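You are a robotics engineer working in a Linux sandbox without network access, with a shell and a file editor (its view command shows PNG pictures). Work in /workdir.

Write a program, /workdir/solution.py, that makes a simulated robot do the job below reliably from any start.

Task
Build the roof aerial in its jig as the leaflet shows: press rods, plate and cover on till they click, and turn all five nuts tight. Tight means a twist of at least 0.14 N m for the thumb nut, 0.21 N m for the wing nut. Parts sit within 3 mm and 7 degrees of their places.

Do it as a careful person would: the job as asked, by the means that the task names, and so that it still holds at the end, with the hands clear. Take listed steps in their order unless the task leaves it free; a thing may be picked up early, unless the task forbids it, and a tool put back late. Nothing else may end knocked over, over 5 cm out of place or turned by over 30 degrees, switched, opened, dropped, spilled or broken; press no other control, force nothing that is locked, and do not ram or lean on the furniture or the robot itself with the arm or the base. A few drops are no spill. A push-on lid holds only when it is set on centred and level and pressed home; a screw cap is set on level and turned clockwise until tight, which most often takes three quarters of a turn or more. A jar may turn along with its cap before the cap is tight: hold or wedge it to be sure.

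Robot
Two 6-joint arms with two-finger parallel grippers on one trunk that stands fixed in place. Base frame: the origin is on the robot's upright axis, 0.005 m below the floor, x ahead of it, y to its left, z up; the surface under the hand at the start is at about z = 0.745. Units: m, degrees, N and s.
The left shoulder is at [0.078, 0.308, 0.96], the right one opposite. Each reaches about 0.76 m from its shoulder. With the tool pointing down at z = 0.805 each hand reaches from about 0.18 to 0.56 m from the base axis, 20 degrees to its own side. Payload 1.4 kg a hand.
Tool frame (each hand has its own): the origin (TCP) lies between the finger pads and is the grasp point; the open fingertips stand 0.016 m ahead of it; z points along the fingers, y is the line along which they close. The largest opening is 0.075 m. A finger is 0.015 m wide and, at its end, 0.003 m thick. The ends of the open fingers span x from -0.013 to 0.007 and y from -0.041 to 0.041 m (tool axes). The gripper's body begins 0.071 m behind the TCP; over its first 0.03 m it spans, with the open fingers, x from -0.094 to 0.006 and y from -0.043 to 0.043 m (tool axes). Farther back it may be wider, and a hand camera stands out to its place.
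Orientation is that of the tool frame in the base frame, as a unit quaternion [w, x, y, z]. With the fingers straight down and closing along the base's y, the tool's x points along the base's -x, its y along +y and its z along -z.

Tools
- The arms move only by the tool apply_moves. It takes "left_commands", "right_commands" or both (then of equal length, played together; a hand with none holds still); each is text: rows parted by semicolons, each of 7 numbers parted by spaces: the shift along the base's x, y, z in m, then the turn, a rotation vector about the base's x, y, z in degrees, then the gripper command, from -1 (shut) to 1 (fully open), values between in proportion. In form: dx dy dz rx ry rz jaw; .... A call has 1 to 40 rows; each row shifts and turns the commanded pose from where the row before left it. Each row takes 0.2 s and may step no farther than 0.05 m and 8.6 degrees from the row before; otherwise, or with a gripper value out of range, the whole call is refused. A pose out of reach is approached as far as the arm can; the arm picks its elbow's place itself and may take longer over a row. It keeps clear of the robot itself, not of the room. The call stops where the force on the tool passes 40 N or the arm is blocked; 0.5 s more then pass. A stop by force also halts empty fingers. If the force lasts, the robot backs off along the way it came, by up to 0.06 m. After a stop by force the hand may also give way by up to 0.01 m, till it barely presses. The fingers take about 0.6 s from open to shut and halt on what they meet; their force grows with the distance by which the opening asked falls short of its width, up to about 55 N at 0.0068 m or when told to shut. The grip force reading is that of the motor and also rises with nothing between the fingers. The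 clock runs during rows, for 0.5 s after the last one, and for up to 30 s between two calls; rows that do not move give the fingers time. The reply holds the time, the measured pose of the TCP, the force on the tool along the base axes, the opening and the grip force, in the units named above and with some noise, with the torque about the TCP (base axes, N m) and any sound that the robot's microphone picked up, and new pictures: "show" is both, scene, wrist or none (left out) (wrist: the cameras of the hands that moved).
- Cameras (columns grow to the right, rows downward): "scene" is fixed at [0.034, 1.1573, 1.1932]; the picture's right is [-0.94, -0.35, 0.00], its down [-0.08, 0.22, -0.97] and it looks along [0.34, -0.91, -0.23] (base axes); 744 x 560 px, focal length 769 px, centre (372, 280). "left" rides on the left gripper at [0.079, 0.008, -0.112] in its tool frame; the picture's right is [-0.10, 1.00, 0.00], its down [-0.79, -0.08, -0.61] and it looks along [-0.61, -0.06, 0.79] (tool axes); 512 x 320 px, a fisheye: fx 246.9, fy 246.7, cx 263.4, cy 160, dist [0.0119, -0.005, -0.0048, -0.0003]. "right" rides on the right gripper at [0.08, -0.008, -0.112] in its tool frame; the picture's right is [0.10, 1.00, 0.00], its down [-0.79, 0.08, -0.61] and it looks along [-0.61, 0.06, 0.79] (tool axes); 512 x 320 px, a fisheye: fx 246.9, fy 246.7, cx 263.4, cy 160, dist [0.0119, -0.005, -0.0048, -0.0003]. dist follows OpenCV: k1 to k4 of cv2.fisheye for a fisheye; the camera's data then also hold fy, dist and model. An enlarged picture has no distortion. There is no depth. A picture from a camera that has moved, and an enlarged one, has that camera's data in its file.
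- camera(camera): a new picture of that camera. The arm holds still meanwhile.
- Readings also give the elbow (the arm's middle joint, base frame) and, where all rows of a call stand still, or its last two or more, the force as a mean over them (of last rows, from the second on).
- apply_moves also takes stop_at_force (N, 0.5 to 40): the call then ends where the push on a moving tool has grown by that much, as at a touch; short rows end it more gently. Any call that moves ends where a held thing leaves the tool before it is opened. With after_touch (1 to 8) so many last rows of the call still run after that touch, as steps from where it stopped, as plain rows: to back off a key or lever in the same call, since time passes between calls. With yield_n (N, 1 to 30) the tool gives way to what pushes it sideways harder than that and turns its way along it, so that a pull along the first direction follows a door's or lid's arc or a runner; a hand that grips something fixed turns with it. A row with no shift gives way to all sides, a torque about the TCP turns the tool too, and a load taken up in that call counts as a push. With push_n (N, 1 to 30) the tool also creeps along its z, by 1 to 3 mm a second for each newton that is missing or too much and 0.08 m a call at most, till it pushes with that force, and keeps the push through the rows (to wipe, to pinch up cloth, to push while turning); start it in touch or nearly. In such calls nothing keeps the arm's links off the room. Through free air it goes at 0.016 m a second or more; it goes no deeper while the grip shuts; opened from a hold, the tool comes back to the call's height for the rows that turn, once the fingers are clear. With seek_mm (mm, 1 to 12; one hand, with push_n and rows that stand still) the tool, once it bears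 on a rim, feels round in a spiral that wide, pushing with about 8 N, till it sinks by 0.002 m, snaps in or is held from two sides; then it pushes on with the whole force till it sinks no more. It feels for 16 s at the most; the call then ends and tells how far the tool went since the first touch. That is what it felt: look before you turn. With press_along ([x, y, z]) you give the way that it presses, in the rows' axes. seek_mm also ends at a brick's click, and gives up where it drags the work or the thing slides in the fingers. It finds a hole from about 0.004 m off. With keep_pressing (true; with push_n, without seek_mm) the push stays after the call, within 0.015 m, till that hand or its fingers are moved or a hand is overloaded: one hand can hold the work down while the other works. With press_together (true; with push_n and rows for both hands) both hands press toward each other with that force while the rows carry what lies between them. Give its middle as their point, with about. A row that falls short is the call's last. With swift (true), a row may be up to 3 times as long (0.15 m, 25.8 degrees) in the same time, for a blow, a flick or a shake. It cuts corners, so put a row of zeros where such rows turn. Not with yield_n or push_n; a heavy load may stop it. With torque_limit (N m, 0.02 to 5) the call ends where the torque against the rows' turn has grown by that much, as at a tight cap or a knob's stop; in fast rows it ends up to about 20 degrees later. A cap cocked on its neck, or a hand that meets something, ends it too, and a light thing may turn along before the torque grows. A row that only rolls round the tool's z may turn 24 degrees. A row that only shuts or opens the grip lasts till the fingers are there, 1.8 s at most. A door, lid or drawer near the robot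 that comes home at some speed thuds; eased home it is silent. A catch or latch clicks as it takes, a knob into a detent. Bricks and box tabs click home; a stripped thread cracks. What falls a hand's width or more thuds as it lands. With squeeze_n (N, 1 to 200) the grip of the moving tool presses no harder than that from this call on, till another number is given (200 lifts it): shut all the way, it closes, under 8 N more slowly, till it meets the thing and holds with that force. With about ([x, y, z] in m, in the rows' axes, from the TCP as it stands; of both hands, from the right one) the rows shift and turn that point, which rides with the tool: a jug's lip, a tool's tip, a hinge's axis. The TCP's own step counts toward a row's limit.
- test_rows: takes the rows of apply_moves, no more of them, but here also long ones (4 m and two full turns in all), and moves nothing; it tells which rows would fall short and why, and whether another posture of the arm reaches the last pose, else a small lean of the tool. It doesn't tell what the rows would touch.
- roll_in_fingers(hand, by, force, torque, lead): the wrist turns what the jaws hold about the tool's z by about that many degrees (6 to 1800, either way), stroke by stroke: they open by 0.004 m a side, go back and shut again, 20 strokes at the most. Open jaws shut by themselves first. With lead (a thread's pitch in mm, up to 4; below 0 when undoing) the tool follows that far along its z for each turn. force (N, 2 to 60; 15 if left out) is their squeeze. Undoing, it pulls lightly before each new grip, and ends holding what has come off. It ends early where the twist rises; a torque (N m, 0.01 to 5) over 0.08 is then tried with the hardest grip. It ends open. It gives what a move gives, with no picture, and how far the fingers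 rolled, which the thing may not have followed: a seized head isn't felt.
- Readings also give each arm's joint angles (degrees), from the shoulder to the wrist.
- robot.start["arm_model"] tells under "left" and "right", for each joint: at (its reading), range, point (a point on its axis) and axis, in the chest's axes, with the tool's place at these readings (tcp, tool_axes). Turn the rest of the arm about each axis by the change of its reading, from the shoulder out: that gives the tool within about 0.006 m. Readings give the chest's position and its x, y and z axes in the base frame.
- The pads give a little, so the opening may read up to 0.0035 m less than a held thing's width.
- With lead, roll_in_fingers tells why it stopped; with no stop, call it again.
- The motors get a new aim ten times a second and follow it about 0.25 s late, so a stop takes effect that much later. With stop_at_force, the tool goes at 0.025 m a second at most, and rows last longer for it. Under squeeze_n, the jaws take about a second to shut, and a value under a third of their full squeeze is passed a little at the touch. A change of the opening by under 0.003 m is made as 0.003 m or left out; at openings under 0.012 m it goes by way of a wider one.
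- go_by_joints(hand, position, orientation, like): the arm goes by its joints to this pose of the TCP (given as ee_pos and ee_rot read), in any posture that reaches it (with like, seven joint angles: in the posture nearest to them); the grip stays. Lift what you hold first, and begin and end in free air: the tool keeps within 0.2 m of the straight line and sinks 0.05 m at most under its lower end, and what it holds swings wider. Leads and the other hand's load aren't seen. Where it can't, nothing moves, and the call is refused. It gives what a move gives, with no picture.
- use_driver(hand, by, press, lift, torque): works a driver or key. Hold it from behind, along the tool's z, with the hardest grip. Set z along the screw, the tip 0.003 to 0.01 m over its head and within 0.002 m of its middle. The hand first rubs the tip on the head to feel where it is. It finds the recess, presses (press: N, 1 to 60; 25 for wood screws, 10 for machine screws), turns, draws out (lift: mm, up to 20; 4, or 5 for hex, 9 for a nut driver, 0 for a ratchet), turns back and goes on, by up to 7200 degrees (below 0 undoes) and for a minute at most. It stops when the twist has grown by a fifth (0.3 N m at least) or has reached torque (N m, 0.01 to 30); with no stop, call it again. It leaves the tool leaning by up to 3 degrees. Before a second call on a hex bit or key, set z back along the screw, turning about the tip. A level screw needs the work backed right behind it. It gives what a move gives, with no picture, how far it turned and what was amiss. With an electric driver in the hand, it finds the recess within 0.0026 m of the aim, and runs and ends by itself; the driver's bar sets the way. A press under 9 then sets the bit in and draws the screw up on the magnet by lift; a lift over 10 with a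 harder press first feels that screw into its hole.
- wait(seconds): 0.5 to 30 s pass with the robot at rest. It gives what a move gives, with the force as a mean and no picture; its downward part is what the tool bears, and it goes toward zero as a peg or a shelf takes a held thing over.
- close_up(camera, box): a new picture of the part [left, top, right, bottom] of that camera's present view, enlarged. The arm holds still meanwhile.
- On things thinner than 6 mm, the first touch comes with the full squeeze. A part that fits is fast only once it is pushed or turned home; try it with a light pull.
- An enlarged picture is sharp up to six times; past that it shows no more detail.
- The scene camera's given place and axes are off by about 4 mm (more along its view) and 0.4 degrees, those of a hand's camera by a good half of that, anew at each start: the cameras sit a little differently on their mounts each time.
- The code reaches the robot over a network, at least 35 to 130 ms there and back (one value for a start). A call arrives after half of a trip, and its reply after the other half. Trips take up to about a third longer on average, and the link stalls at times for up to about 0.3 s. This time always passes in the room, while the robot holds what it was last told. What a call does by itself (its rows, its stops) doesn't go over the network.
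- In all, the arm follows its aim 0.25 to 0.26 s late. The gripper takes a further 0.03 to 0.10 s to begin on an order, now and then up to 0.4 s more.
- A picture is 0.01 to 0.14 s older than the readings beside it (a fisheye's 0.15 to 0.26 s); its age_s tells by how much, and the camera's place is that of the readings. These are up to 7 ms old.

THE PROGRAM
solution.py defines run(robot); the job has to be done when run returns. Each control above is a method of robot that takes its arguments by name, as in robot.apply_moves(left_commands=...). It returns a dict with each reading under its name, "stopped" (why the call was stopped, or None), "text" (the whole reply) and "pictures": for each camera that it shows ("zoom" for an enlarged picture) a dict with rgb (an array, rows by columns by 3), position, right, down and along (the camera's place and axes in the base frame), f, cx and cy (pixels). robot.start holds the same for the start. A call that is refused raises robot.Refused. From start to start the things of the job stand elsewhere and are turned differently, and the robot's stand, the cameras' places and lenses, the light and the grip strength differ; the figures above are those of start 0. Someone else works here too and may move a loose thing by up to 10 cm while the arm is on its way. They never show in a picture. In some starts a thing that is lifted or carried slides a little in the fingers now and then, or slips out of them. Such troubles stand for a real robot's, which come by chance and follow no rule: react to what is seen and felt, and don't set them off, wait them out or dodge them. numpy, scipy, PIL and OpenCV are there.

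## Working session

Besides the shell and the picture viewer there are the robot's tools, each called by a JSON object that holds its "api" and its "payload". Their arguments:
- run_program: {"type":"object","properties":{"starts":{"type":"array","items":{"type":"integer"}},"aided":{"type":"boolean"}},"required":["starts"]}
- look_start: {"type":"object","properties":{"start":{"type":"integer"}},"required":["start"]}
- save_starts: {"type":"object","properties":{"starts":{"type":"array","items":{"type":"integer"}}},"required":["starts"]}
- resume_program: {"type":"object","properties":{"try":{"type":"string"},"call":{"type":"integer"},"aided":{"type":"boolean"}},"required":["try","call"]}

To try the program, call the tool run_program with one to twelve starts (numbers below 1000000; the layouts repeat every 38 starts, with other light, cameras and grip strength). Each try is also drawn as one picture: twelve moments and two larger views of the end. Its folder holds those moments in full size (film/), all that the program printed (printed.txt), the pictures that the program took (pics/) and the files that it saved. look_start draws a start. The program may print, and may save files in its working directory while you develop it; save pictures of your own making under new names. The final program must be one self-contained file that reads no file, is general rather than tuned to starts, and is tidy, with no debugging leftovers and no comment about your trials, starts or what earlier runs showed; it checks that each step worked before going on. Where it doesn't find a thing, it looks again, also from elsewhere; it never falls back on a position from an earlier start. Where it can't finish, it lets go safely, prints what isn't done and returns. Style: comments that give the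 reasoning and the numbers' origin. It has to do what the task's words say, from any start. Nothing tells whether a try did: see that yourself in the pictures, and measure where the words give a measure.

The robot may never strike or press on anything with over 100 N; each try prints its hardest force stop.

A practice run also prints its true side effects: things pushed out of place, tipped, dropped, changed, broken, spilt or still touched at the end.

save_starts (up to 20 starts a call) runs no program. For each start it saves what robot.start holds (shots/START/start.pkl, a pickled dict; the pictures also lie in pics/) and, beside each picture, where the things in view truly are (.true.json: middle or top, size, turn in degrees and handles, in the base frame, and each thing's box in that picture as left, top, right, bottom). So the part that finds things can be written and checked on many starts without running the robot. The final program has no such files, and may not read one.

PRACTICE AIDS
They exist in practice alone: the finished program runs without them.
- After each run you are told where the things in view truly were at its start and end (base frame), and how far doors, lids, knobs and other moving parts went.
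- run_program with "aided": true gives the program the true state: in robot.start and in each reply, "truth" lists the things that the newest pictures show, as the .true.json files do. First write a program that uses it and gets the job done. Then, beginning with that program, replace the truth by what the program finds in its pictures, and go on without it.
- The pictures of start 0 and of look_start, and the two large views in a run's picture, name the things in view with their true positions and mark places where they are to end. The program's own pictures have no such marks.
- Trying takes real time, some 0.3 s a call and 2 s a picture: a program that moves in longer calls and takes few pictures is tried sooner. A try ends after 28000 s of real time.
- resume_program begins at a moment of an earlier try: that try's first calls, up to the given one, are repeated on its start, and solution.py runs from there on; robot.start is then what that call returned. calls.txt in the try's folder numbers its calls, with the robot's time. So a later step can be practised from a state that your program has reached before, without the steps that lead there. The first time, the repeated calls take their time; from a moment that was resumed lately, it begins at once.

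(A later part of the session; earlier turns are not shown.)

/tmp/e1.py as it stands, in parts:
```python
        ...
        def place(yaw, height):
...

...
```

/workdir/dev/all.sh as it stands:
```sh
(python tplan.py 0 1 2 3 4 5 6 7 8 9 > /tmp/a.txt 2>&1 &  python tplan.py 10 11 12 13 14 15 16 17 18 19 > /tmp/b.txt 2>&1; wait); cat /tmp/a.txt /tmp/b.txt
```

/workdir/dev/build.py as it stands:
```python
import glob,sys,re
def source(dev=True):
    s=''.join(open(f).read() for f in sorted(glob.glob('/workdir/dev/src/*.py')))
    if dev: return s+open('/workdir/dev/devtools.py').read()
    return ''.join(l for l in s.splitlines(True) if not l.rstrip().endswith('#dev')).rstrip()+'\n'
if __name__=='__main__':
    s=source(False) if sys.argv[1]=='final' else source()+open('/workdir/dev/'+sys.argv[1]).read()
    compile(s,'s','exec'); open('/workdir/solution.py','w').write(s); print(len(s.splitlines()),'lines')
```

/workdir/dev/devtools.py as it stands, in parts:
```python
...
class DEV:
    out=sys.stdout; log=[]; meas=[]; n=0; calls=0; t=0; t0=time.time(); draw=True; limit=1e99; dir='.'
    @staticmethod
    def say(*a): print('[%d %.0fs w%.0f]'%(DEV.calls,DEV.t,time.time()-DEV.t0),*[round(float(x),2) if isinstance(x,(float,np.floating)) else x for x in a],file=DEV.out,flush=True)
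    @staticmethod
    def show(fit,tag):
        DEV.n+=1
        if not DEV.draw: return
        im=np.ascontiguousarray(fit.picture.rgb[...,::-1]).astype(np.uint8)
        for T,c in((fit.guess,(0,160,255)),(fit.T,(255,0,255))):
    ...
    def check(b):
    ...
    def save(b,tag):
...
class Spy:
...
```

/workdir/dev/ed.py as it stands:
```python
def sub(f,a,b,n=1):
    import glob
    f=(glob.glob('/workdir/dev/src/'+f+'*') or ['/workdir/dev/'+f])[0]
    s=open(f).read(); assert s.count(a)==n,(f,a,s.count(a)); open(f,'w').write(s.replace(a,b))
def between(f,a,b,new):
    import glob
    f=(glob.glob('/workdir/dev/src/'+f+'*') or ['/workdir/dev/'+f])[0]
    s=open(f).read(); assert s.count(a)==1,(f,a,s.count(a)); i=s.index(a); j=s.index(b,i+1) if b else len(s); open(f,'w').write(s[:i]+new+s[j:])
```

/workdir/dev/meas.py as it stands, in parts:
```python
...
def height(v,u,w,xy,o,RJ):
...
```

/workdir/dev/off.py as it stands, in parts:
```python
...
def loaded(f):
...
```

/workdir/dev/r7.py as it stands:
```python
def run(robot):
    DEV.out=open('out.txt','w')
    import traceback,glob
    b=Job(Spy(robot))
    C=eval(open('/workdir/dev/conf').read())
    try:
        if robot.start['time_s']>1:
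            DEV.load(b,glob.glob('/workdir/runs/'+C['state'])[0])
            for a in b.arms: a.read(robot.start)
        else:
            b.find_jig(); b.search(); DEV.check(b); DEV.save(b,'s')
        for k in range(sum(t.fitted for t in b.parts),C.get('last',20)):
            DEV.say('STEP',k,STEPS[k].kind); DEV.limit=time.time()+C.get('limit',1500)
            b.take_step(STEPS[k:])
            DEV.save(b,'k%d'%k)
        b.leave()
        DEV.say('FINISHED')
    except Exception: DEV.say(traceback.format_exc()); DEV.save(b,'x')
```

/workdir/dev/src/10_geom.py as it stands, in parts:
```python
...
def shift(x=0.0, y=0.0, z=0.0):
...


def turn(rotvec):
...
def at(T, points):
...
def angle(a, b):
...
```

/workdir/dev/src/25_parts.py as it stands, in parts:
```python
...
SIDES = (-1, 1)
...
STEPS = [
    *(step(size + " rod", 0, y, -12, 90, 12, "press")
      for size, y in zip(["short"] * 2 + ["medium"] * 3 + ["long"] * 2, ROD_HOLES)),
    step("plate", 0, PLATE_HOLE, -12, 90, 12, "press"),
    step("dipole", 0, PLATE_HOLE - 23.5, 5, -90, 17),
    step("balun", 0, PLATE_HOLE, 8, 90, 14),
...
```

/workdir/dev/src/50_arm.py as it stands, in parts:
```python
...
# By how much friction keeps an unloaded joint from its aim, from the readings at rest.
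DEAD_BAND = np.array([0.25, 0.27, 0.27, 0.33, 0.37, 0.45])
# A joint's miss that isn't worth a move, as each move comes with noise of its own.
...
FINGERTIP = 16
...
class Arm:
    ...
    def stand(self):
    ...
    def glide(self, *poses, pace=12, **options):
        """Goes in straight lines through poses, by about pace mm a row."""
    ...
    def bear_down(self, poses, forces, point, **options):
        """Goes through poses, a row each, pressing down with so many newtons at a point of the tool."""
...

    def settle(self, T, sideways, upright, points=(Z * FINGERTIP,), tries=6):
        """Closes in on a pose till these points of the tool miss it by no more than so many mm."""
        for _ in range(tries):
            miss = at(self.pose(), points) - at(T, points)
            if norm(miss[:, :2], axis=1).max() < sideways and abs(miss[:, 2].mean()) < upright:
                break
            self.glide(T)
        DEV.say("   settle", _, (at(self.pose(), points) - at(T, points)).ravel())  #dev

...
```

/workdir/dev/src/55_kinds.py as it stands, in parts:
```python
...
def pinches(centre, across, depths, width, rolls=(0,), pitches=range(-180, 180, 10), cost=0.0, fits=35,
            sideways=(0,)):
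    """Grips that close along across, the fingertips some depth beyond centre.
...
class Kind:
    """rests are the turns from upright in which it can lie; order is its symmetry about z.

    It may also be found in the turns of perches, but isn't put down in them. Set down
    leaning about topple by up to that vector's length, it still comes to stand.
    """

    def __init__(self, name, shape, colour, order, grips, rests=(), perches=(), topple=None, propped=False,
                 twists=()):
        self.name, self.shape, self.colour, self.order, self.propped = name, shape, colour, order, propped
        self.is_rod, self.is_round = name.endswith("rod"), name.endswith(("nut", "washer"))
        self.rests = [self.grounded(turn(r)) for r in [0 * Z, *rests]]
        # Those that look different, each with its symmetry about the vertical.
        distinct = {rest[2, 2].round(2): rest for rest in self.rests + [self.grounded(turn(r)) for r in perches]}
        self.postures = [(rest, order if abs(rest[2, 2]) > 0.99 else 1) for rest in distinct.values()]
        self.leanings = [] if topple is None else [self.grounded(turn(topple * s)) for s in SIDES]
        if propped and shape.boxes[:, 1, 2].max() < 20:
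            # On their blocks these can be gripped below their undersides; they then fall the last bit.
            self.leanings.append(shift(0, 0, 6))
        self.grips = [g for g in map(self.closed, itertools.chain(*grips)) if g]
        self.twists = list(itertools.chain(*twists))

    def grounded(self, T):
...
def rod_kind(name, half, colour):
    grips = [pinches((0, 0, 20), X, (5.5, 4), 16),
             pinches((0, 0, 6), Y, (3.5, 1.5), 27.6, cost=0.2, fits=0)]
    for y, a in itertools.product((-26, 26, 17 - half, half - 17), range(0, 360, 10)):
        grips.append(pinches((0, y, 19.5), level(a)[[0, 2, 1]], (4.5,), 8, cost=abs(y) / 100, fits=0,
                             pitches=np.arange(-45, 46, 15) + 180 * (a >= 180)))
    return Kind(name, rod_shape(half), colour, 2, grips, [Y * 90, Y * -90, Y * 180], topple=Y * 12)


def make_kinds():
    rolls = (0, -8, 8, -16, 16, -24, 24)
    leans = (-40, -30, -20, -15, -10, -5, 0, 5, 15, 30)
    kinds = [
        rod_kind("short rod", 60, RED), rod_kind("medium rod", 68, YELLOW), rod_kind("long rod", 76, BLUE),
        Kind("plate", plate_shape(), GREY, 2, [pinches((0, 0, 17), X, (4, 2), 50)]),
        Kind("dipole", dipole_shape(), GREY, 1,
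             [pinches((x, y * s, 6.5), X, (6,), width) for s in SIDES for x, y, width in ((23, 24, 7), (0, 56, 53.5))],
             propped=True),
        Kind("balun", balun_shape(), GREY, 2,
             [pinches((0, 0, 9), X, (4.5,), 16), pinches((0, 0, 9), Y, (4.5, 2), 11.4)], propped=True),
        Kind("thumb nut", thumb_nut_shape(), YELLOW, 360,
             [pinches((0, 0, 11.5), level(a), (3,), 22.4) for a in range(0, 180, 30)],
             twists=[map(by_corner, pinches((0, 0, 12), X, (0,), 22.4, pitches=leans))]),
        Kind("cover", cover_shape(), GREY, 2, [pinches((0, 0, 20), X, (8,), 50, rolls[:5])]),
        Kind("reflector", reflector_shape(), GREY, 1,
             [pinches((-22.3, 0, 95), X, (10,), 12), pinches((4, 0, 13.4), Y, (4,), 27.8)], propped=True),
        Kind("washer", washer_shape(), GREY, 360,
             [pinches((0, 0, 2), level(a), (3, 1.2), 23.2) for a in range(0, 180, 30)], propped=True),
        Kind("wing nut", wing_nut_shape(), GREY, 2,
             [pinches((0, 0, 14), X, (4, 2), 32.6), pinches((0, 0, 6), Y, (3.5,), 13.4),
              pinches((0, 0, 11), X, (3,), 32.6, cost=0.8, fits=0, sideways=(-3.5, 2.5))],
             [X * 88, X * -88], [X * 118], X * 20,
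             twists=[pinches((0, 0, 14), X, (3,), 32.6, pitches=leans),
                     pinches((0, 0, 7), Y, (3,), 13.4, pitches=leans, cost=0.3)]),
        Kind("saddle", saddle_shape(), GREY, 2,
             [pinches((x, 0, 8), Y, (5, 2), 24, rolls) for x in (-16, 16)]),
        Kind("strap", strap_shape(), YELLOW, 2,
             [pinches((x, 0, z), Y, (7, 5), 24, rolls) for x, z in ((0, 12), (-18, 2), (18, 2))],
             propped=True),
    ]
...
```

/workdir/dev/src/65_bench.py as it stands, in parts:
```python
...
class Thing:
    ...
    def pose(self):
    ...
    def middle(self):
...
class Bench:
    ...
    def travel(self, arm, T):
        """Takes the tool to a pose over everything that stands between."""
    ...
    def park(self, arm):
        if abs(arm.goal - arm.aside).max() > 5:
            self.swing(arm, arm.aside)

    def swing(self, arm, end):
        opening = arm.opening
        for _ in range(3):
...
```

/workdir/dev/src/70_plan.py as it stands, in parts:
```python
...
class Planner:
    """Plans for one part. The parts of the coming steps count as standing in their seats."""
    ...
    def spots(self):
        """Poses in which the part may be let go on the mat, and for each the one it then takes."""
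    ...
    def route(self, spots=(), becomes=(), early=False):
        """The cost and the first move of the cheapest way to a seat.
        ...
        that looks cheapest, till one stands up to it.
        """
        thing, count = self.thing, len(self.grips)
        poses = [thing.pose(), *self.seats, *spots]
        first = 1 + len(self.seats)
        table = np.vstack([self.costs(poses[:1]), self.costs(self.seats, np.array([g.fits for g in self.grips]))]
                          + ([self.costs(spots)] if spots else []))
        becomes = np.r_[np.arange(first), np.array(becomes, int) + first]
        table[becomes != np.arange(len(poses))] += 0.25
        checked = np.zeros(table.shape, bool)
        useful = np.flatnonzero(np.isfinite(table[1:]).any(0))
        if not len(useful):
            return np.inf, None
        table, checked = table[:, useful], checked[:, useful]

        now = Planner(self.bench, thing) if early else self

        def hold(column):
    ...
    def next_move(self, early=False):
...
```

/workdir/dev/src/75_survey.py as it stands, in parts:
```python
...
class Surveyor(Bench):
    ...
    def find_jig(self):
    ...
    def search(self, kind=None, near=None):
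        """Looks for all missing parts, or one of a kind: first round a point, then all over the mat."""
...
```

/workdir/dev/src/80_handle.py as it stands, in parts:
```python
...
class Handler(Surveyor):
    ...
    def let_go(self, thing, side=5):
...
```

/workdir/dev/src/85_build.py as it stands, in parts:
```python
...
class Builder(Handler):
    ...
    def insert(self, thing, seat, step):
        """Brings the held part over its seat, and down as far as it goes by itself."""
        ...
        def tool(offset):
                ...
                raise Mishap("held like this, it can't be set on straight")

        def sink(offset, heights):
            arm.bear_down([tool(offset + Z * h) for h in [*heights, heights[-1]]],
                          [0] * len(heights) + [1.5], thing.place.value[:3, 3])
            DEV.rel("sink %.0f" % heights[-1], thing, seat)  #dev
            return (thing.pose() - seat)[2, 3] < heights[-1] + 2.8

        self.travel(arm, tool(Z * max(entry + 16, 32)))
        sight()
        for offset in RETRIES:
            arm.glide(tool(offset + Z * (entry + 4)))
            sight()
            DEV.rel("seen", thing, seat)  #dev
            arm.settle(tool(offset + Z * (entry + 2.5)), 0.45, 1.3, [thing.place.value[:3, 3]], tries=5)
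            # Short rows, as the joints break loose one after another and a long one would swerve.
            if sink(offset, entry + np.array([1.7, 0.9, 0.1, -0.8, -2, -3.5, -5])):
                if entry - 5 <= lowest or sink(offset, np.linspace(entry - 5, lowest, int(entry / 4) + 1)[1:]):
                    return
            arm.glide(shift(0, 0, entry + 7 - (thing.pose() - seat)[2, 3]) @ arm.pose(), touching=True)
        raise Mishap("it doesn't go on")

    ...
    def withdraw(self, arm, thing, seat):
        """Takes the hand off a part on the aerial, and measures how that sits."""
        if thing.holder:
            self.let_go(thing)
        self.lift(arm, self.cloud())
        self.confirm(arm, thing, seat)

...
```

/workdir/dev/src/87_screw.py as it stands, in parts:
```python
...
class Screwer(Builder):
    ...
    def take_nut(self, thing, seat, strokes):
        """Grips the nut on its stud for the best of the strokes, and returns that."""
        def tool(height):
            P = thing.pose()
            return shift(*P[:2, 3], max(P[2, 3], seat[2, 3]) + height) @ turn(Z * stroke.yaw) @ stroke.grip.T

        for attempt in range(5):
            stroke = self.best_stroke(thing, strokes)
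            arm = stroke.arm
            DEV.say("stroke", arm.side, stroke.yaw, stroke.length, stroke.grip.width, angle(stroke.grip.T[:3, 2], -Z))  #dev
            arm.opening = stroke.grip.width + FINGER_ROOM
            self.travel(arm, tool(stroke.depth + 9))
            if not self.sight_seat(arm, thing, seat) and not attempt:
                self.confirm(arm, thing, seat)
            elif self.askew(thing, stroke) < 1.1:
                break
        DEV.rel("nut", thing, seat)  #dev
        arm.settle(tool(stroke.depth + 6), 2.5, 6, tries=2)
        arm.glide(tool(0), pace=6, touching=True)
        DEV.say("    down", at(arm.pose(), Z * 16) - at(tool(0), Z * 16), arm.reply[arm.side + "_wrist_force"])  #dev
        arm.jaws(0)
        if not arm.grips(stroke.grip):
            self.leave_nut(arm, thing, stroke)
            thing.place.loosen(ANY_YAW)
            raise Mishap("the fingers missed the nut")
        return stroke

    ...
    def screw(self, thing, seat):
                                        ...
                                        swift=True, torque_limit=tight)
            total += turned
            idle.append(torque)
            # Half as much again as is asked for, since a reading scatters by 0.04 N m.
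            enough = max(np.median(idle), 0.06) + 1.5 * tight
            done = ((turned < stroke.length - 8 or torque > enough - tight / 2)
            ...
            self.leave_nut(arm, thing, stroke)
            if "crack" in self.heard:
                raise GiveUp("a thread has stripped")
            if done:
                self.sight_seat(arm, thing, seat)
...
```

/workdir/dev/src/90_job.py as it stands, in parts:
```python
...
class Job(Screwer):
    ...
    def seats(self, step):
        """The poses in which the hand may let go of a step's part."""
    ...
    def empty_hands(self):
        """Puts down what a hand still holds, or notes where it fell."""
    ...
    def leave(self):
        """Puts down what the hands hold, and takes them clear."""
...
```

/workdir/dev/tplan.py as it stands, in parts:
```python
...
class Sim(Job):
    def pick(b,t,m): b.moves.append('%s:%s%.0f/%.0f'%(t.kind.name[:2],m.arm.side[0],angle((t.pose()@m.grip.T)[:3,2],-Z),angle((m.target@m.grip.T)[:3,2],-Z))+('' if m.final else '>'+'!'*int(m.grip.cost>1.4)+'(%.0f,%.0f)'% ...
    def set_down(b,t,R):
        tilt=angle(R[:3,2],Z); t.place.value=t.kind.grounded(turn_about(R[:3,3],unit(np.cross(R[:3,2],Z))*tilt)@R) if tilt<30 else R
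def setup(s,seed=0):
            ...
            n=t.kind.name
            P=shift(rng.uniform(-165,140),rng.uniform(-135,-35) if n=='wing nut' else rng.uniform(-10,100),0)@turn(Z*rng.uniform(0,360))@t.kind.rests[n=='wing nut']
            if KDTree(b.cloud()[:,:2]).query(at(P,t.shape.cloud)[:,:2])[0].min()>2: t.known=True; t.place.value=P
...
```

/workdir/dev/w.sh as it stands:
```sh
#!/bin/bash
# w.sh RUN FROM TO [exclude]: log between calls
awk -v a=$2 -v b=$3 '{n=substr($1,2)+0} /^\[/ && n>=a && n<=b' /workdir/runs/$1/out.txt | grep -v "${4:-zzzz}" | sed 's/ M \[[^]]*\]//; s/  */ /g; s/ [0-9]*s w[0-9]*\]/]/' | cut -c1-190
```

```bash
cd /workdir/dev; cat > /tmp/e4.py <<'E'
import sys; sys.path.insert(0,'/workdir/dev')
from ed import *
sub('50',"DEAD_BAND = np.array([0.25, 0.27, 0.27, 0.33, 0.37, 0.45])","DEAD_BAND = np.array([0.33, 0.42, 0.32, 0.43, 0.47, 0.52])")
sub('65','''            self.swing(arm, arm.aside)
''','''            self.swing(arm, arm.aside)
        # Whatever stops the other arm also resets this one's commanded pose.
        arm.adrift = True
''')
between('85',"        def sink(offset, heights):","        self.travel(arm, tool(Z * max",'''        def height():
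            return (thing.pose() - seat)[2, 3]

        def sink(offset, heights):
            # Once the part is past its entry, it is only friction that stops the arm short.
            for way in (heights, [heights[-1] - 1.5]):
                arm.bear_down([tool(offset + Z * h) for h in [*way, way[-1]]],
                              [0] * len(way) + [1.5], thing.place.value[:3, 3])
                DEV.rel("sink %.0f" % way[-1], thing, seat)  #dev
                if not heights[-1] + 2.8 < height() < entry - 1:
                    break
            return height() < heights[-1] + 2.8

''')
sub('85',"entry + 7 - (thing.pose() - seat)[2, 3])","entry + 7 - height())")
sub('50',"def settle(self, T, sideways, upright, points=(Z * FINGERTIP,), tries=6):","def settle(self, T, sideways, upright, points=(Z * FINGERTIP,), tries=6, **options):")
sub('50',"            self.glide(T)\n        DEV","            self.glide(T, **options)\n        DEV")
sub('87',"        arm.glide(tool(0), pace=6, touching=True)\n","        arm.glide(tool(0), pace=6, touching=True)\n        arm.settle(tool(0), 3, 2, tries=1, touching=True)\n")
sub('55','''    It may also be found in the turns of perches, but isn't put down in them. Set down
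    leaning about topple by up to that vector's length, it still comes to stand.
''','''    It may also be found in the turns of perches, which are too shaky to put it down in.
    Set down with one of the leans, either way, it still comes to stand.
''')
sub('55',"perches=(), topple=None,","perches=(), leans=(),")
sub('55',"[] if topple is None else [self.grounded(turn(topple * s)) for s in SIDES]","[self.grounded(turn(lean * s)) for lean in leans for s in SIDES]")
sub('55',"topple=Y * 12)","leans=[Y * 12])")
sub('55',"[X * 88, X * -88], [X * 118], X * 20,","[X * 118, X * -118], [X * 88], [X * 20, X * 30],")
sub('55',"leans = (-40","pitches = (-40")
sub('55',"pitches=leans","pitches=pitches",3)
sub('70',"        table[becomes != np.arange(len(poses))] += 0.25\n",'''        for row in np.flatnonzero(becomes != np.arange(len(poses))):
            table[row] += 0.25 + (angle(poses[row][:3, 2], Z) / 31) ** 5
''')
sub('tplan.py',"t.kind.rests[n=='wing nut']","t.kind.postures[rng.integers(1,3) if n=='wing nut' else 0][0]")
sub('tplan.py',"if tilt<30 else","if tilt<35 else")
E
python /tmp/e4.py; (python tplan.py 0 1 7 18 > /tmp/a.txt 2>&1 &  python tplan.py 15 4 12 19 8 > /tmp/b.txt 2>&1; wait); cat /tmp/a.txt /tmp/b.txt; grep "wing nut.*via" /tmp/plan_0.txt | tail -8
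```

```text
START 0 [ 486. -135.] 102s moves 25 BAD [(18, 'wing nut', array([ 88., -50.,   6.]), 'no grip'), (19, 'wing nut', array([ 61., -73.,   6.]), 'no grip')]
     ba:l42/42>!(-135,82)@0 sh:l35/35>!(-118,421) sh:l40/38>(-105,412) th:r0/0>(-95,-98)@2 me:l10/68>(-115,432) th:r10/10>!(-85,-258)@5 co:r0/0>(-125,-198)@5 wi:r18/50>(-135,182)@7
START 1 [468. -62.] 112s moves 27 BAD [(19, 'wing nut', array([  90., -102.,    6.]), 'no grip')]
     sh:l18/69>(-115,-48) th:l30/30>(-145,42)@3 th:r0/0>(-95,-248)@5 wi:r8/8>(-128,116)@7 wi:l26/62>!(5,422)@7 wi:r28/28>(-141,189)@7 wi:l26/62>!(35,362)@7 wi:l0/0>(-135,72) wi:l0/0>(-135,72)
START 7 [359.  68.] 97s moves 24 BAD [(18, 'wing nut', array([-74., -39.,   6.]), 'no grip'), (19, 'wing nut', array([ -83., -117.,    6.]), 'no grip')]
     pl:l10/10>!(135,132)@0 co:l8/8>(115,322)@2 th:l0/0>(45,392)@3 me:l10/68>(105,392) me:l20/58>(25,432) wi:l28/40>(115,412)@6 lo:l40/38>(45,432)
START 18 [521.  14.] 97s moves 26 BAD [(18, 'wing nut', array([-65., -54.,   6.]), 'no grip'), (19, 'wing nut', array([108., -50.,   7.]), 'no grip')]
     ba:l26/26>!(-135,-98)@0 th:l23/23>!(-125,402)@2 th:l30/30>!(-85,342)@3 lo:l0/50>(-126,-242) lo:r10/68>(-95,-58) lo:l45/45>(-98,1) lo:l40/38>(-135,-18) wi:r26/62>!(-145,332)@7 wi:l0/0>(-145,42)
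START 15 [509.  24.] 116s moves 26 BAD [(18, 'wing nut', array([ 39., -58.,   6.]), 'no grip'), (19, 'wing nut', array([-58., -81.,   6.]), 'no grip')]
     sh:l20/20>(-115,-15) sh:r40/38>(-145,2) sh:l44/44>!(-132,-127) sh:r40/38>(-145,2) th:l20/20>(-65,442)@2 co:l0/0>(-135,72)@2 th:l0/0>(-55,332)@4 me:l20/58>(-55,42) wi:r32/37>!(-135,-208)@7
START 4 [ 364. -112.] 105s moves 24 BAD [(18, 'wing nut', array([-125.,  232.,    6.]), 'no grip'), (19, 'wing nut', array([-109.,  -56.,    6.]), 'no grip')]
     pl:r19/19>!(125,-18)@0 th:r0/0>(75,-128)@3 th:r0/0>(-135,162)@5 lo:l0/0>(75,339) lo:l40/38>(75,352) wi:r38/30>(115,-288)@7 wi:r2/2>(-125,224)@7
START 12 [433.  84.] 85s moves 26 BAD [(19, 'wing nut', array([ -51., -116.,    6.]), 'no grip')]
     pl:l0/0>(-135,-118)@0 sh:l0/0>(-105,75) sh:r10/68>(-105,222) th:l0/0>(-35,432)@4 co:l0/0>(-115,442)@5 wi:l26/62>!(45,352)@5 wi:l8/50>(-135,-198)@6 lo:l20/58>(125,382)
START 19 [476.   6.] 87s moves 24 BAD [(19, 'wing nut', array([123., -83.,   7.]), 'no grip')]
     sh:l20/58>(-85,442) th:l0/0>(-45,432)@2 me:l18/69>(-55,-18) wi:r18/18>(-131,119)@7 wi:l26/62>!(-55,-268)@7 wi:r26/62>!(-125,252)@8
START 8 [ 521. -102.] 80s moves 21 BAD [(18, 'wing nut', array([ 82., -41.,   7.]), 'no grip'), (19, 'wing nut', array([ -52., -133.,    6.]), 'no grip')]
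     ba:l47/47>!(-145,-168)@0 co:r20/20>(-135,112)@2 th:l40/40>(-115,32)@4 wi:l26/62>!(-105,-258)@7
[0 0s w200] plan wing nut 2.07 left via [  5. 422.   0.] -> [-135.   72.    0.] up 0 0 w 32.6 tip [ 0.  0. 10.] lean 0 0
[0 0s w201] plan wing nut 2.08 left via [ 35. 362.   0.] -> [-135.   72.    0.] up 0 0 w 32.6 tip [ 0.  0. 10.] lean 0 0
[0 0s w210] plan wing nut 2.08 left via [ 35. 362.   0.] -> [-135.   72.    0.] up 0 0 w 32.6 tip [ 0.  0. 10.] lean 0 0
[0 0s w255] plan wing nut 5.13 left via [ 85.5 -55.3   6.7] -> [115.  412.    2.3] up 88 20 w 32.6 tip [ 0.  -3.5 12. ] lean 28 40
[0 0s w256] plan wing nut 2.19 left via [115. 412.   0.] -> [-145. -158.    0.] up 0 0 w 32.6 tip [ 0.  0. 10.] lean 0 0
[0 0s w378] plan wing nut 10.51 right via [ 31.5 -77.3  10.3] -> [-145.   332.     3.3] up 118 30 w 9.45 tip [-3.2 -4.   4.8] lean 26 62
[0 0s w380] plan wing nut 2.76 left via [-145.  332.    0.] -> [-145.     2.     2.3] up 0 20 w 32.6 tip [ 0.  0. 10.] lean 0 20
[0 0s w382] plan wing nut 2.49 left via [-145.  332.    0.] -> [-145.   42.    0.] up 0 0 w 32.6 tip [ 0.  0. 10.] lean 0 0
```

```bash
cd /workdir/dev; ./w.sh 039_start14 1405 1433 "swing\|lift" | cut -c1-150; cat > r11.py <<'E'
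def run(robot):
    DEV.out=open('out.txt','w')
    import traceback,glob
    b=Job(Spy(robot)); K=b.kinds['wing nut']
    try:
        b.find_jig(); b.search(); DEV.check(b); DEV.save(b,'s')
        tips=[g._replace(fits=True) for g in K.grips if g.width>30]
        faces=[g._replace(fits=True) for s in SIDES for g in pinches((0,6.7*s,4.65),Z,(4,),9.3,pitches=range(-180,180,10)) if angle(g.T[:3,2],-Y*s)<21]
        def plan(t,grips,tilt):
            p=Planner(b,t); S,_=p.spots(); S=[P for P in S if P[2,2]>0.999]
            p.seats=[P@K.grounded(turn(X*tilt*s)) for P in S for s in SIDES]; p.grips=grips
            return p.route()
        nuts=[t for t in b.parts if t.kind is K and t.known]
        t=min(nuts,key=lambda t:plan(t,faces,90)[0])
        V={118:itertools.cycle([('f',90,0),('t',88,1.5),('f',90,1),('t',75,0),('t',88,0)]),88:itertools.cycle([('f',90,0),('t',35,0),('t',118,0),('t',88,1.5),('t',40,0),('t',118,0)]),0:itertools.cycle([('t',35,0),('t',42,0),('t',60,0)])}
        while time.time()-DEV.t0<1000:
            up=angle(t.pose()[:3,2],Z); fam,tilt,h=next(V[min(V,key=lambda a:abs(a-up))])
            c,m=plan(t,faces if fam=='f' else tips,tilt)
            if not m: DEV.say('RESULT',round(up),fam,tilt,h,'no plan'); continue
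            try:
                b.pick(t,m); b.set_down(t,shift(0,0,h)@m.target)
                DEV.say('RESULT',round(up),fam,tilt,h,'->',round(angle(t.pose()[:3,2],Z)),t.pose()[:3,3]-m.target[:3,3])
            except Mishap as e:
                DEV.say('RESULT',round(up),fam,tilt,h,'mishap',e); b.empty_hands()
                if b.lost: b.search(K,b.lost.middle()); b.lost=None
        b.leave()
    except Exception: DEV.say(traceback.format_exc())
    DEV.save(b,'x')
E
python - <<'E'
import sys; sys.path.insert(0,'/workdir/dev')
from ed import *
sub('80',"        self.let_go(thing)\n        up =","        DEV.rel(\"down\", thing, target)  #dev\n        self.let_go(thing)\n        up =")
E
python build.py r11.py
```

```text
[1405] gap 31.6 32.6 60.4
[1407] fit 705 r wing nut held sc 0.69 len 131 d [-0. -0.7 0.6] [ 1.9 0.6 -0.1] sur 1.44
[1409] fit 706 r wing nut held sc 0.72 len 132 d [ 0.1 -0.3 -1. ] [0.7 0.1 1. ] sur 1.63
[1413] settle 1 [ 0.2 -0.9 1.7]
[1416] fit 707 r wing nut sc 0.45 len 175 d [ 0.2 3.3 -0.5] [ 0. 0.1 -0.4] sur None
[1416] blob 708 [ 65. -398.] 0 None [('wing nut', 0.74, 170, 86, 0)]
[1416] plan wing nut 5.65 right via [ 65.1 -402.9 10.3] -> [ 65. -407.5 6.7] up 118 88 w 32.6 tip [ 0. -1.9 14.7] lean 8 22
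[1418] fit 709 r wing nut sc 0.74 len 175 d [ 0.5 -2.1 0.1] [0.4 0.1 0. ] sur 3.23
[1419] settle 0 [ 0.2 0.1 -0.3]
[1421] settle 1 [ 0.5 -0.2 0.9]
[1422] gap 31.6 32.6 60.1
[1424] fit 710 r wing nut held sc 0.7 len 132 d [ 0.1 -0.6 -1. ] [2.1 1.1 0.4] sur 1.48
[1426] fit 711 r wing nut held sc 0.7 len 132 d [-0. -0.1 -0.3] [0.4 0. 0. ] sur 0.47
[1430] settle 1 [-0. -0.3 1.2]
[1433] fit 712 r wing nut sc 0.44 len 175 d [-0.1 4. -0.5] [ 0. 0.1 -0.7] sur None
[1433] blob 713 [ 65. -398.] 0 None [('wing nut', 0.74, 170, 85, 0)]
[1433] plan wing nut 5.65 right via [ 64.7 -402.2 10.3] -> [ 65. -398.5 6.7] up 118 88 w 32.6 tip [ 0. -1.9 14.7] lean 8 22
2535 lines
```

{"api": "run_program", "payload": {"starts": [5,16], "aided": true}}

```text
start 5: the program ran to its end; ended at 795 s after 601 calls; force stops 0; side effects: none; picture: runs/040_start5/film.png
truly, at the start (base frame, m): dipole loop middle [0.355, -0.446, 0.762], turned -95.0 degrees; balun board middle [0.542, 0.122, 0.763], turned -5.0 degrees; reflector grid middle [0.348, -0.525, 0.804], turned 85.0 degrees; nylon washer middle [0.292, -0.252, 0.758], turned -95.0 degrees; mast saddle middle [0.446, -0.327, 0.753], turned -95.0 degrees; mast strap middle [0.508, -0.332, 0.765], turned -95.0 degrees; short director rod middle [0.338, 0.317, 0.759], turned -95.0 degrees; short director rod middle [0.501, 0.226, 0.759], turned -95.0 degrees; medium director rod middle [0.332, 0.241, 0.759], turned -95.0 degrees; medium director rod middle [0.504, 0.263, 0.759], turned -95.0 degrees; medium director rod middle [0.342, 0.355, 0.759], turned -95.0 degrees; long director rod middle [0.335, 0.279, 0.759], turned -95.0 degrees; long director rod middle [0.62, 0.191, 0.754], turned -29.0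 degrees; terminal plate middle [0.297, 0.17, 0.763], turned -145.0 degrees; thumb nut middle [0.447, -0.121, 0.754], turned -59.0 degrees; thumb nut middle [0.533, 0.029, 0.754], turned -148.0 degrees
truly, at the end (base frame, m): dipole loop middle [0.355, -0.446, 0.762], turned -95.0 degrees; balun board middle [0.542, 0.122, 0.763], turned -5.0 degrees; reflector grid middle [0.348, -0.525, 0.804], turned 85.0 degrees; nylon washer middle [0.292, -0.252, 0.758], turned -95.0 degrees; mast saddle middle [0.446, -0.327, 0.753], turned -95.0 degrees; mast strap middle [0.508, -0.332, 0.765], turned -95.0 degrees; short director rod middle [0.338, 0.317, 0.759], turned -95.0 degrees; short director rod middle [0.501, 0.226, 0.759], turned -95.0 degrees; medium director rod middle [0.332, 0.241, 0.759], turned -95.0 degrees; medium director rod middle [0.504, 0.263, 0.759], turned -95.0 degrees; medium director rod middle [0.342, 0.354, 0.759], turned -95.0 degrees; long director rod middle [0.335, 0.279, 0.759], turned -95.0 degrees; long director rod middle [0.62, 0.191, 0.754], turned -26.0 degrees; terminal plate middle [0.297, 0.17, 0.763], turned -145.0 degrees; thumb nut middle [0.447, -0.121, 0.754], turned -59.0 degrees; thumb nut middle [0.533, 0.029, 0.754], turned -148.0 degrees

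start 16: the program ran to its end; ended at 371 s after 288 calls; force stops 0; side effects: none; picture: runs/040_start16/film.png
truly, at the start (base frame, m): dipole loop middle [0.443, -0.373, 0.77], turned -84.0 degrees; balun board middle [0.516, 0.22, 0.771], turned 6.0 degrees; reflector grid middle [0.451, -0.452, 0.812], turned 96.0 degrees; nylon washer middle [0.343, -0.196, 0.766], turned -84.0 degrees; mast saddle middle [0.509, -0.239, 0.761], turned -84.0 degrees; mast strap middle [0.57, -0.232, 0.773], turned -84.0 degrees; short director rod middle [0.279, 0.372, 0.767], turned -84.0 degrees; short director rod middle [0.577, 0.294, 0.762], turned -17.0 degrees; medium director rod middle [0.287, 0.296, 0.767], turned -84.0 degrees; medium director rod middle [0.452, 0.352, 0.767], turned -84.0 degrees; medium director rod middle [0.275, 0.41, 0.767], turned -84.0 degrees; long director rod middle [0.283, 0.334, 0.767], turned -84.0 degrees; long director rod middle [0.448, 0.39, 0.767], turned -84.0 degrees; terminal plate middle [0.274, 0.168, 0.771], turned -48.0 degrees; thumb nut middle [0.337, 0.008, 0.762], turned -32.0 degrees; thumb nut middle [0.462, 0.038, 0.762], turned -42.0 degrees
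truly, at the end (base frame, m): dipole loop middle [0.443, -0.373, 0.77], turned -84.0 degrees; balun board middle [0.516, 0.22, 0.771], turned 6.0 degrees; reflector grid middle [0.451, -0.452, 0.812], turned 96.0 degrees; nylon washer middle [0.343, -0.196, 0.766], turned -84.0 degrees; mast saddle middle [0.509, -0.239, 0.761], turned -84.0 degrees; mast strap middle [0.57, -0.232, 0.773], turned -84.0 degrees; short director rod middle [0.279, 0.372, 0.767], turned -84.0 degrees; short director rod middle [0.577, 0.294, 0.762], turned -17.0 degrees; medium director rod middle [0.287, 0.296, 0.767], turned -84.0 degrees; medium director rod middle [0.452, 0.352, 0.767], turned -84.0 degrees; medium director rod middle [0.275, 0.41, 0.767], turned -84.0 degrees; long director rod middle [0.283, 0.334, 0.767], turned -84.0 degrees; long director rod middle [0.448, 0.39, 0.767], turned -84.0 degrees; terminal plate middle [0.274, 0.168, 0.771], turned -48.0 degrees; thumb nut middle [0.337, 0.008, 0.762], turned -32.0 degrees; thumb nut middle [0.462, 0.038, 0.762], turned -42.0 degrees
```

```bash
cd /workdir/dev; for r in 040_start5 040_start16; do echo $r; grep "RESULT\| down \|part wing\|!!" ../runs/$r/out.txt | sed 's/ M \[[^]]*\]//; s/  */ /g; s/ [0-9]*s w[0-9]*\]/]/' | awk '/ down /{d=$0; sub(/^[^ ]* down/,"",d); next}{print $0, d; d=""}' | cut -c1-150 | head -48; done; tail -5 ../runs/040_start16/out.txt
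```

```text
040_start5
[77] part wing nut (array([ 46.6, -128.9, 7. ]), 'z0 0.1 tilt 89 yaw -146') 
[77] part wing nut (array([-160.9, -255. , 7. ]), 'z0 -0.0 tilt 88 yaw -27') 
[77] part wing nut (array([-48.9, -50. , 7. ]), 'z0 0.1 tilt 88 yaw 62') 
[93] RESULT 88 f 90 0 -> 88 [-0.4 -0.2 -0. ]  [-0.1 0.6 0.8 0.1 -0.2 0. ] F [-0.1, 0.2, -0.2] gap 8.3
[112] RESULT 88 t 35 0 -> 0 [ 0.7 -0.1 -3.8]  [ 0.9 1.1 1.2 0.2 -0. -0.1] F [0.0, -0.6, 0.5] gap 31.7
[133] RESULT 0 t 35 0 -> 0 [ 0.7 -1.2 -3.8]  [ 1.5 0. 1.1 -0.1 -0.4 0.2] F [0.9, 0.9, 1.1] gap 31.7
[150] RESULT 0 t 42 0 -> 0 [-0.4 -3.2 -4.4]  [-1. 1.9 2.6 0.3 0. -0. ] F [-0.8, 0.7, 2.8] gap 31.7
[165] RESULT 0 t 60 0 -> 118 [-0.5 6.4 4.5]  [-0.1 0.6 -0.4 0.2 0. -0. ] F [0.6, 1.3, -0.7] gap 31.7
[181] RESULT 118 f 90 0 -> 89 [-0.1 -1. 0.1]  [ 0.4 -1. 0.4 -0.1 0. -0. ] F [-1.2, 0.8, 1.0] gap 8.3
[202] RESULT 89 t 118 0 -> 118 [-0.2 0.4 0. ]  [-0.1 -0.4 1.7 -0.1 0.1 -0.2] F [-1.7, -0.1, 2.5] gap 31.7
[217] RESULT 118 t 88 1.5 -> 118 [1.7 4.5 3.6]  [-0.8 0.7 0.3 -0. -0.1 0.1] F [-0.2, 0.0, -0.3] gap 31.7
[237] RESULT 118 f 90 1 -> 89 [-1.2 -2. 0.1]  [ 0.3 -0.2 -0.1 -0.1 0. -0.1] F [0.8, -0.2, -0.1] gap 8.3
[256] RESULT 89 t 88 1.5 -> 118 [1.9 3.5 3.6]  [-0.1 -0.9 0.4 -0.1 -0.1 -0.1] F [-1.2, 0.6, -0.8] gap 32.0
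[273] RESULT 118 t 75 0 -> 118 [7.4 1.4 3.9]  [-1. -0.1 1.7 -0.1 0.1 -0. ] F [-0.3, 0.6, 0.2] gap 31.7
[293] RESULT 118 t 88 0 -> 90 [-0.4 -2.7 0.4]  [ 0.3 0.6 0.9 0. -0.1 -0. ] F [-2.5, 1.0, 0.5] gap 31.7
[311] RESULT 90 t 40 0 -> 0 [ 0.2 -1.7 -4.3]  [ 0.1 -0.1 1.9 -0. -0. -0. ] F [-0.5, 0.0, 0.7] gap 31.7
[330] RESULT 0 t 35 0 -> 0 [ 0.2 5.5 -3.8]  [ 0.2 2.4 2.5 0.4 -0.2 0.1] F [0.3, -1.3, 3.8] gap 31.7
[348] RESULT 0 t 42 0 -> 117 [-4.6 3.2 5.7]  [-0.7 -1.2 1.7 -0.2 0.1 -0.1] F [0.2, 1.0, 0.6] gap 31.7
[365] RESULT 117 f 90 0 -> 89 [-0.1 -1. 0.2]  [ 0.9 0.2 0.7 -0.1 -0.3 0. ] F [-0.2, 0.3, 0.0] gap 8.3
[386] RESULT 89 t 118 0 -> 118 [ 0.3 -0.2 0. ]  [ 0.4 0.3 2.6 0. -0.2 0.1] F [0.7, -0.4, 0.6] gap 31.7
[401] RESULT 118 t 88 1.5 -> 118 [4.2 2.9 3.6]  [-1.1 0.1 0.4 -0.1 0. 0.2] F [0.0, 0.2, -0.6] gap 31.7
[401] RESULT 118 f 90 1 no plan 
[419] RESULT 118 t 75 0 mishap it has moved  [-1.4 1.5 0.7 -0. 0.1 0.2] F [-0.4, 0.1, -1.0] gap 31.7
[443] RESULT 118 t 88 0 -> 90 [ 0.1 -2.5 0.4]  [ 0.1 -0. 1. 0. 0.1 0. ] F [-1.2, 0.8, -0.2] gap 31.7
[461] RESULT 90 f 90 0 -> 89 [-0.2 1.5 0.1]  [ 0.6 1.3 1.1 0.1 -0. -0. ] F [0.4, 0.2, -0.5] gap 8.3
[478] RESULT 89 t 35 0 -> 0 [ 1. -0.5 -3.8]  [ 1.1 0.9 0.9 -0. -0.3 0. ] F [1.1, 0.3, 0.2] gap 31.7
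[496] RESULT 0 t 60 0 -> 118 [0.6 6.4 4.5]  [ 0.8 -0.2 0.2 -0. -0. 0.1] F [-1.6, -0.9, -0.1] gap 31.7
[513] RESULT 118 f 90 0 -> 118 [2.5 1.3 3.6]  [-0.4 -0.3 1.4 -0.1 0. 0. ] F [-0.6, 0.8, -0.1] gap 8.3
[531] RESULT 118 t 88 1.5 -> 118 [ 0.2 -5.1 3.6]  [ 0.6 0.2 -0.8 0.2 -0.2 -0.2] F [0.7, 0.7, 0.1] gap 31.7
[547] RESULT 118 f 90 1 -> 88 [ 0.5 -0.4 0. ]  [ 1. -0.1 0.3 0. -0.2 0.1] F [-0.1, -0.1, 0.0] gap 8.3
[563] RESULT 88 t 118 0 -> 118 [ 1. -0.9 0. ]  [ 1.1 -0.7 2.2 -0.2 -0.2 -0. ] F [-0.3, 0.2, 1.4] gap 31.7
[581] RESULT 118 t 75 0 -> 118 [ 2. -5.3 3.9]  [-0.6 -0.1 0.8 0.1 -0.1 -0.2] F [-0.2, 1.6, 1.4] gap 31.7
[600] RESULT 118 t 88 0 -> 118 [-3.3 4.1 3.6]  [ 0.4 -0.5 0.7 -0.1 -0.4 0. ] F [2.8, -0.5, -0.8] gap 31.7
040_start16
[82] part wing nut (array([-144.2, -99.9, 7. ]), 'z0 0.1 tilt 88 yaw 64') 
[82] part wing nut (array([-31.4, -91.4, 7. ]), 'z0 0.0 tilt 88 yaw 51') 
[82] part wing nut (array([-129.4, -58. , 7. ]), 'z0 0.0 tilt 88 yaw -56') 
[100] RESULT 88 f 90 0 -> 88 [-1. -0.9 0. ]  [-0.2 -0. 0.2 0. 0. 0. ] F [-1.0, -1.3, -0.4] gap 8.3
[117] RESULT 88 t 35 0 -> 0 [-0.5 -3. -3.9]  [-0. -1.7 0.4 -0.3 0.1 -0.1] F [-2.1, -0.8, 0.2] gap 31.7
[135] RESULT 0 t 35 0 -> 0 [ 1.2 -0.8 -3.8]  [ 1.5 1.1 1.3 0.1 -0.2 0.1] F [-0.3, 0.0, 1.0] gap 31.7
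[154] RESULT 0 t 42 0 -> 118 [-0.8 -8.7 5.9]  [-0.7 -0.2 0.8 -0.2 0.1 0.2] F [0.3, -0.7, 0.0] gap 32.0
[169] RESULT 118 f 90 0 -> 88 [-1.7 0.8 0. ]  [-1.5 1.2 0.4 0.1 0.2 0. ] F [-1.7, 0.4, -1.0] gap 8.3
[184] RESULT 88 t 118 0 -> 118 [-2.1 -0.1 -0. ]  [-1.8 0.5 -0.2 0. 0.1 -0.1] F [-1.6, -0.3, -0.7] gap 32.0
[200] RESULT 118 t 88 1.5 -> 118 [0.3 4.6 3.6]  [ 0.2 0.1 0.3 -0. -0.2 0.1] F [-1.5, 0.4, 0.0] gap 31.7
[217] RESULT 118 f 90 1 -> 118 [1.9 1.5 3.6]  [-0.3 -0.2 0.7 -0. 0.2 0.1] F [-1.4, 0.2, 0.3] gap 8.3
[233] RESULT 118 t 75 0 -> 118 [ 6.7 -1.9 3.9]  [ 1.1 -0.2 1. -0.2 -0.2 0.1] F [0.7, 0.7, 1.5] gap 31.7
[251] RESULT 118 t 88 0 -> 90 [-1.2 0.2 0.3]  [-0.9 -0.5 -0.2 -0. 0.2 -0.1] F [0.4, 0.4, 0.3] gap 31.7
[269] RESULT 90 t 88 1.5 -> 118 [5.5 0. 3.6]  [-0.2 0.5 1.1 0.2 -0. -0.1] F [-0.7, -1.2, 0.5] gap 31.7
[269] RESULT 118 f 90 0 no plan 
[287] RESULT 118 t 88 1.5 -> 118 [0.4 2.8 3.6]  [-0.2 -0.8 -0.7 -0.1 0.2 -0.2] F [-0.6, 0.0, 0.2] gap 31.7
[287] RESULT 118 f 90 1 no plan 
[287] RESULT 118 t 75 0 no plan 
[287] RESULT 118 t 88 0 no plan 
[287] RESULT 118 f 90 0 no plan 
[287] RESULT 118 t 88 1.5 no plan 
[287] RESULT 118 f 90 1 no plan 
[287] RESULT 118 t 75 0 no plan 
[287] RESULT 118 t 88 0 no plan 
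[287] RESULT 118 f 90 0 no plan 
[287] RESULT 118 t 88 1.5 no plan 
[287] RESULT 118 f 90 1 no plan 
[287] RESULT 118 t 75 0 no plan 
[287] RESULT 118 t 88 0 no plan 
[287] RESULT 118 f 90 0 no plan 
[287] RESULT 118 t 88 1.5 no plan 
[287] RESULT 118 f 90 1 no plan 
[287] RESULT 118 t 75 0 no plan 
[287] RESULT 118 t 88 0 no plan 
[287] RESULT 118 f 90 0 no plan 
[287] RESULT 118 t 88 1.5 no plan 
[287] RESULT 118 f 90 1 no plan 
[287] RESULT 118 t 75 0 no plan 
[287] RESULT 118 t 88 0 no plan 
[287] RESULT 118 f 90 0 no plan 
[287] RESULT 118 t 88 1.5 no plan 
[287] RESULT 118 f 90 1 no plan 
[287] RESULT 118 t 75 0 no plan 
[287] RESULT 118 t 88 0 no plan 
[287] RESULT 118 f 90 0 no plan 
[287] RESULT 118 t 88 1.5 no plan 
[287] RESULT 118 f 90 1 no plan 
[287] RESULT 118 t 75 0 no plan 
[287 337s w999] RESULT 118 t 75 0 no plan
[287 337s w1000] RESULT 118 t 88 0 no plan
[287 337s w1000] RESULT 118 f 90 0 no plan
[287 337s w1000] RESULT 118 t 88 1.5 no plan
[287 337s w1000] swing right 1 22
```

```bash
cd /workdir/dev; cat > /tmp/e5.py <<'E'
import sys; sys.path.insert(0,'/workdir/dev')
from ed import *
sub('55',"[X * 118, X * -118], [X * 88], [X * 20, X * 30],","[X * 88, X * -88], [X * 118], [X * 25, X * 35],")
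sub('55',"sideways=(-3.5, 2.5))],","""sideways=(-3.5, 2.5)),
              *(pinches((0, 6.7 * s, 4.6), Z, (4,), 9.3, pitches=np.arange(-20, 21, 10) + a, cost=0.2)
                for s in SIDES for a in (-90, 90))],""")
sub('55',"perches, which are too shaky to put it down in.","perches, but isn't put down in them.")
sub('70',"/ 31) ** 5","/ 40) ** 4")
sub('tplan.py',"if tilt<35 else","if tilt<38 else")
E
python /tmp/e5.py; cat > /tmp/t.py <<'E'
import sys; sys.path.insert(0,'/workdir/dev')
from off import *
b=loaded('040_start16/state_x*'); K=b.kinds['wing nut']
print([ (at(g.T,Z*16),g.T[:3,2]) for g in K.grips if g.width<12])
for t in b.parts:
    if t.kind is K: Planner(b,t,b.seats(STEPS[19])).next_move()
E
python /tmp/t.py
```

```text
[(array([-1.4, -2.9,  4.7]), array([-0.3,  0.9,  0. ])), (array([-0.7, -2.8,  4.7]), array([-0.2,  1. ,  0. ])), (array([ 0. , -2.7,  4.7]), array([0., 1., 0.])), (array([ 0.7, -2.8,  4.7]), array([0.2, 1. , 0. ])), (array([ 1.4, -2.9,  4.7]), array([0.3, 0.9, 0. ])), (array([ 1.4, -2.9,  4.7]), array([0.3, 0.9, 0. ])), (array([ 0.7, -2.8,  4.7]), array([0.2, 1. , 0. ])), (array([ 0. , -2.7,  4.7]), array([0., 1., 0.])), (array([-0.7, -2.8,  4.7]), array([-0.2,  1. ,  0. ])), (array([-1.4, -2.9,  4.7]), array([-0.3,  0.9,  0. ])), (array([-1.4,  2.9,  4.7]), array([-0.3, -0.9,  0. ])), (array([-0.7,  2.8,  4.7]), array([-0.2, -1. ,  0. ])), (array([0. , 2.7, 4.7]), array([ 0., -1.,  0.])), (array([0.7, 2.8, 4.7]), array([ 0.2, -1. ,  0. ])), (array([1.4, 2.9, 4.7]), array([ 0.3, -0.9,  0. ])), (array([1.4, 2.9, 4.7]), array([ 0.3, -0.9,  0. ])), (array([0.7, 2.8, 4.7]), array([ 0.2, -1. ,  0. ])), (array([0. , 2.7, 4.7]), array([ 0., -1.,  0.])), (array([-0.7,  2.8,  4.7]), array([-0.2, -1. ,  0. ])), (array([-1.4,  2.9,  4.7]), array([-0.3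, -0.9,  0. ]))]
[288 0s w6] plan wing nut 4.96 right via [-139.1  -91.8    6.8] -> [ -75.  -257.5    6.7] up 88 88 w 32.6 tip [ 0. -4. 14.] lean 2 2
[288 0s w7] plan wing nut 5.0 right via [-25.3 -84.    6.7] -> [-85.  -58.    2.8] up 88 25 w 32.6 tip [ 0.  -1.5 12.7] lean 38 25
[288 0s w13] plan wing nut 8.1 left via [125.4  34.8  10.3] -> [ 70.3 163.8   6.7] up 118 88 w 10.2 tip [-5.1  3.3  5.5] lean 28 30
```

```bash
cd /workdir/dev; cat > /tmp/e6.py <<'E'
import sys; sys.path.insert(0,'/workdir/dev')
from ed import *
sub('87','''            if "crack" in self.heard:''','''            if DEV.fast and len(idle) > (3 if thing.kind.order > 2 else 2): return  #dev
            if "crack" in self.heard:''')
sub('devtools.py',"draw=True;","draw=True; fast=False;")
sub('r7.py',"    try:\n        if robot","    DEV.fast=C.get('fast',False)\n    try:\n        if robot")
E
python /tmp/e6.py; echo "dict(limit=900,fast=True)" > conf; python build.py r7.py
cat > s.sh <<'E'
#!/bin/bash
# s.sh RUN...: summary
for r in "$@"; do for d in /workdir/runs/$r*; do f=$d/out.txt; echo "== $(basename $d) done $(grep -c DONE $f) sinks $(grep -c ' seen ' $f) picks $(grep -c '   gap ' $f) unknown $(grep -c 'part .* False' $f) tight-swings $(grep 'swing' $f | grep -vc ' 22$')"
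grep "MISHAP\|!!\|FINISHED\|Error\|GiveUp\|Refused" $f | grep -v "heard: snap'\]\|torque grew" | sed 's/  */ /g' | cut -c1-170; grep DONE $f | tr -d '[]' | awk '$(NF-2)>1.6 || $(NF)>2' ; done; done
E
chmod +x s.sh; ./s.sh 039
```

```text
2529 lines
== 039_start1 done 20 sinks 41 picks 28 unknown 0 tight-swings 25
[566 704s w1012] MISHAP it doesn't go on
[757 966s w1596] MISHAP the fingers missed the nut
[1628 2201s w3959] FINISHED
== 039_start14 done 20 sinks 41 picks 34 unknown 0 tight-swings 5
[414 505s w740] MISHAP it has moved
[1506 1981s w3596] MISHAP it doesn't come to lie handily
[1608 2136s w3943] FINISHED
```

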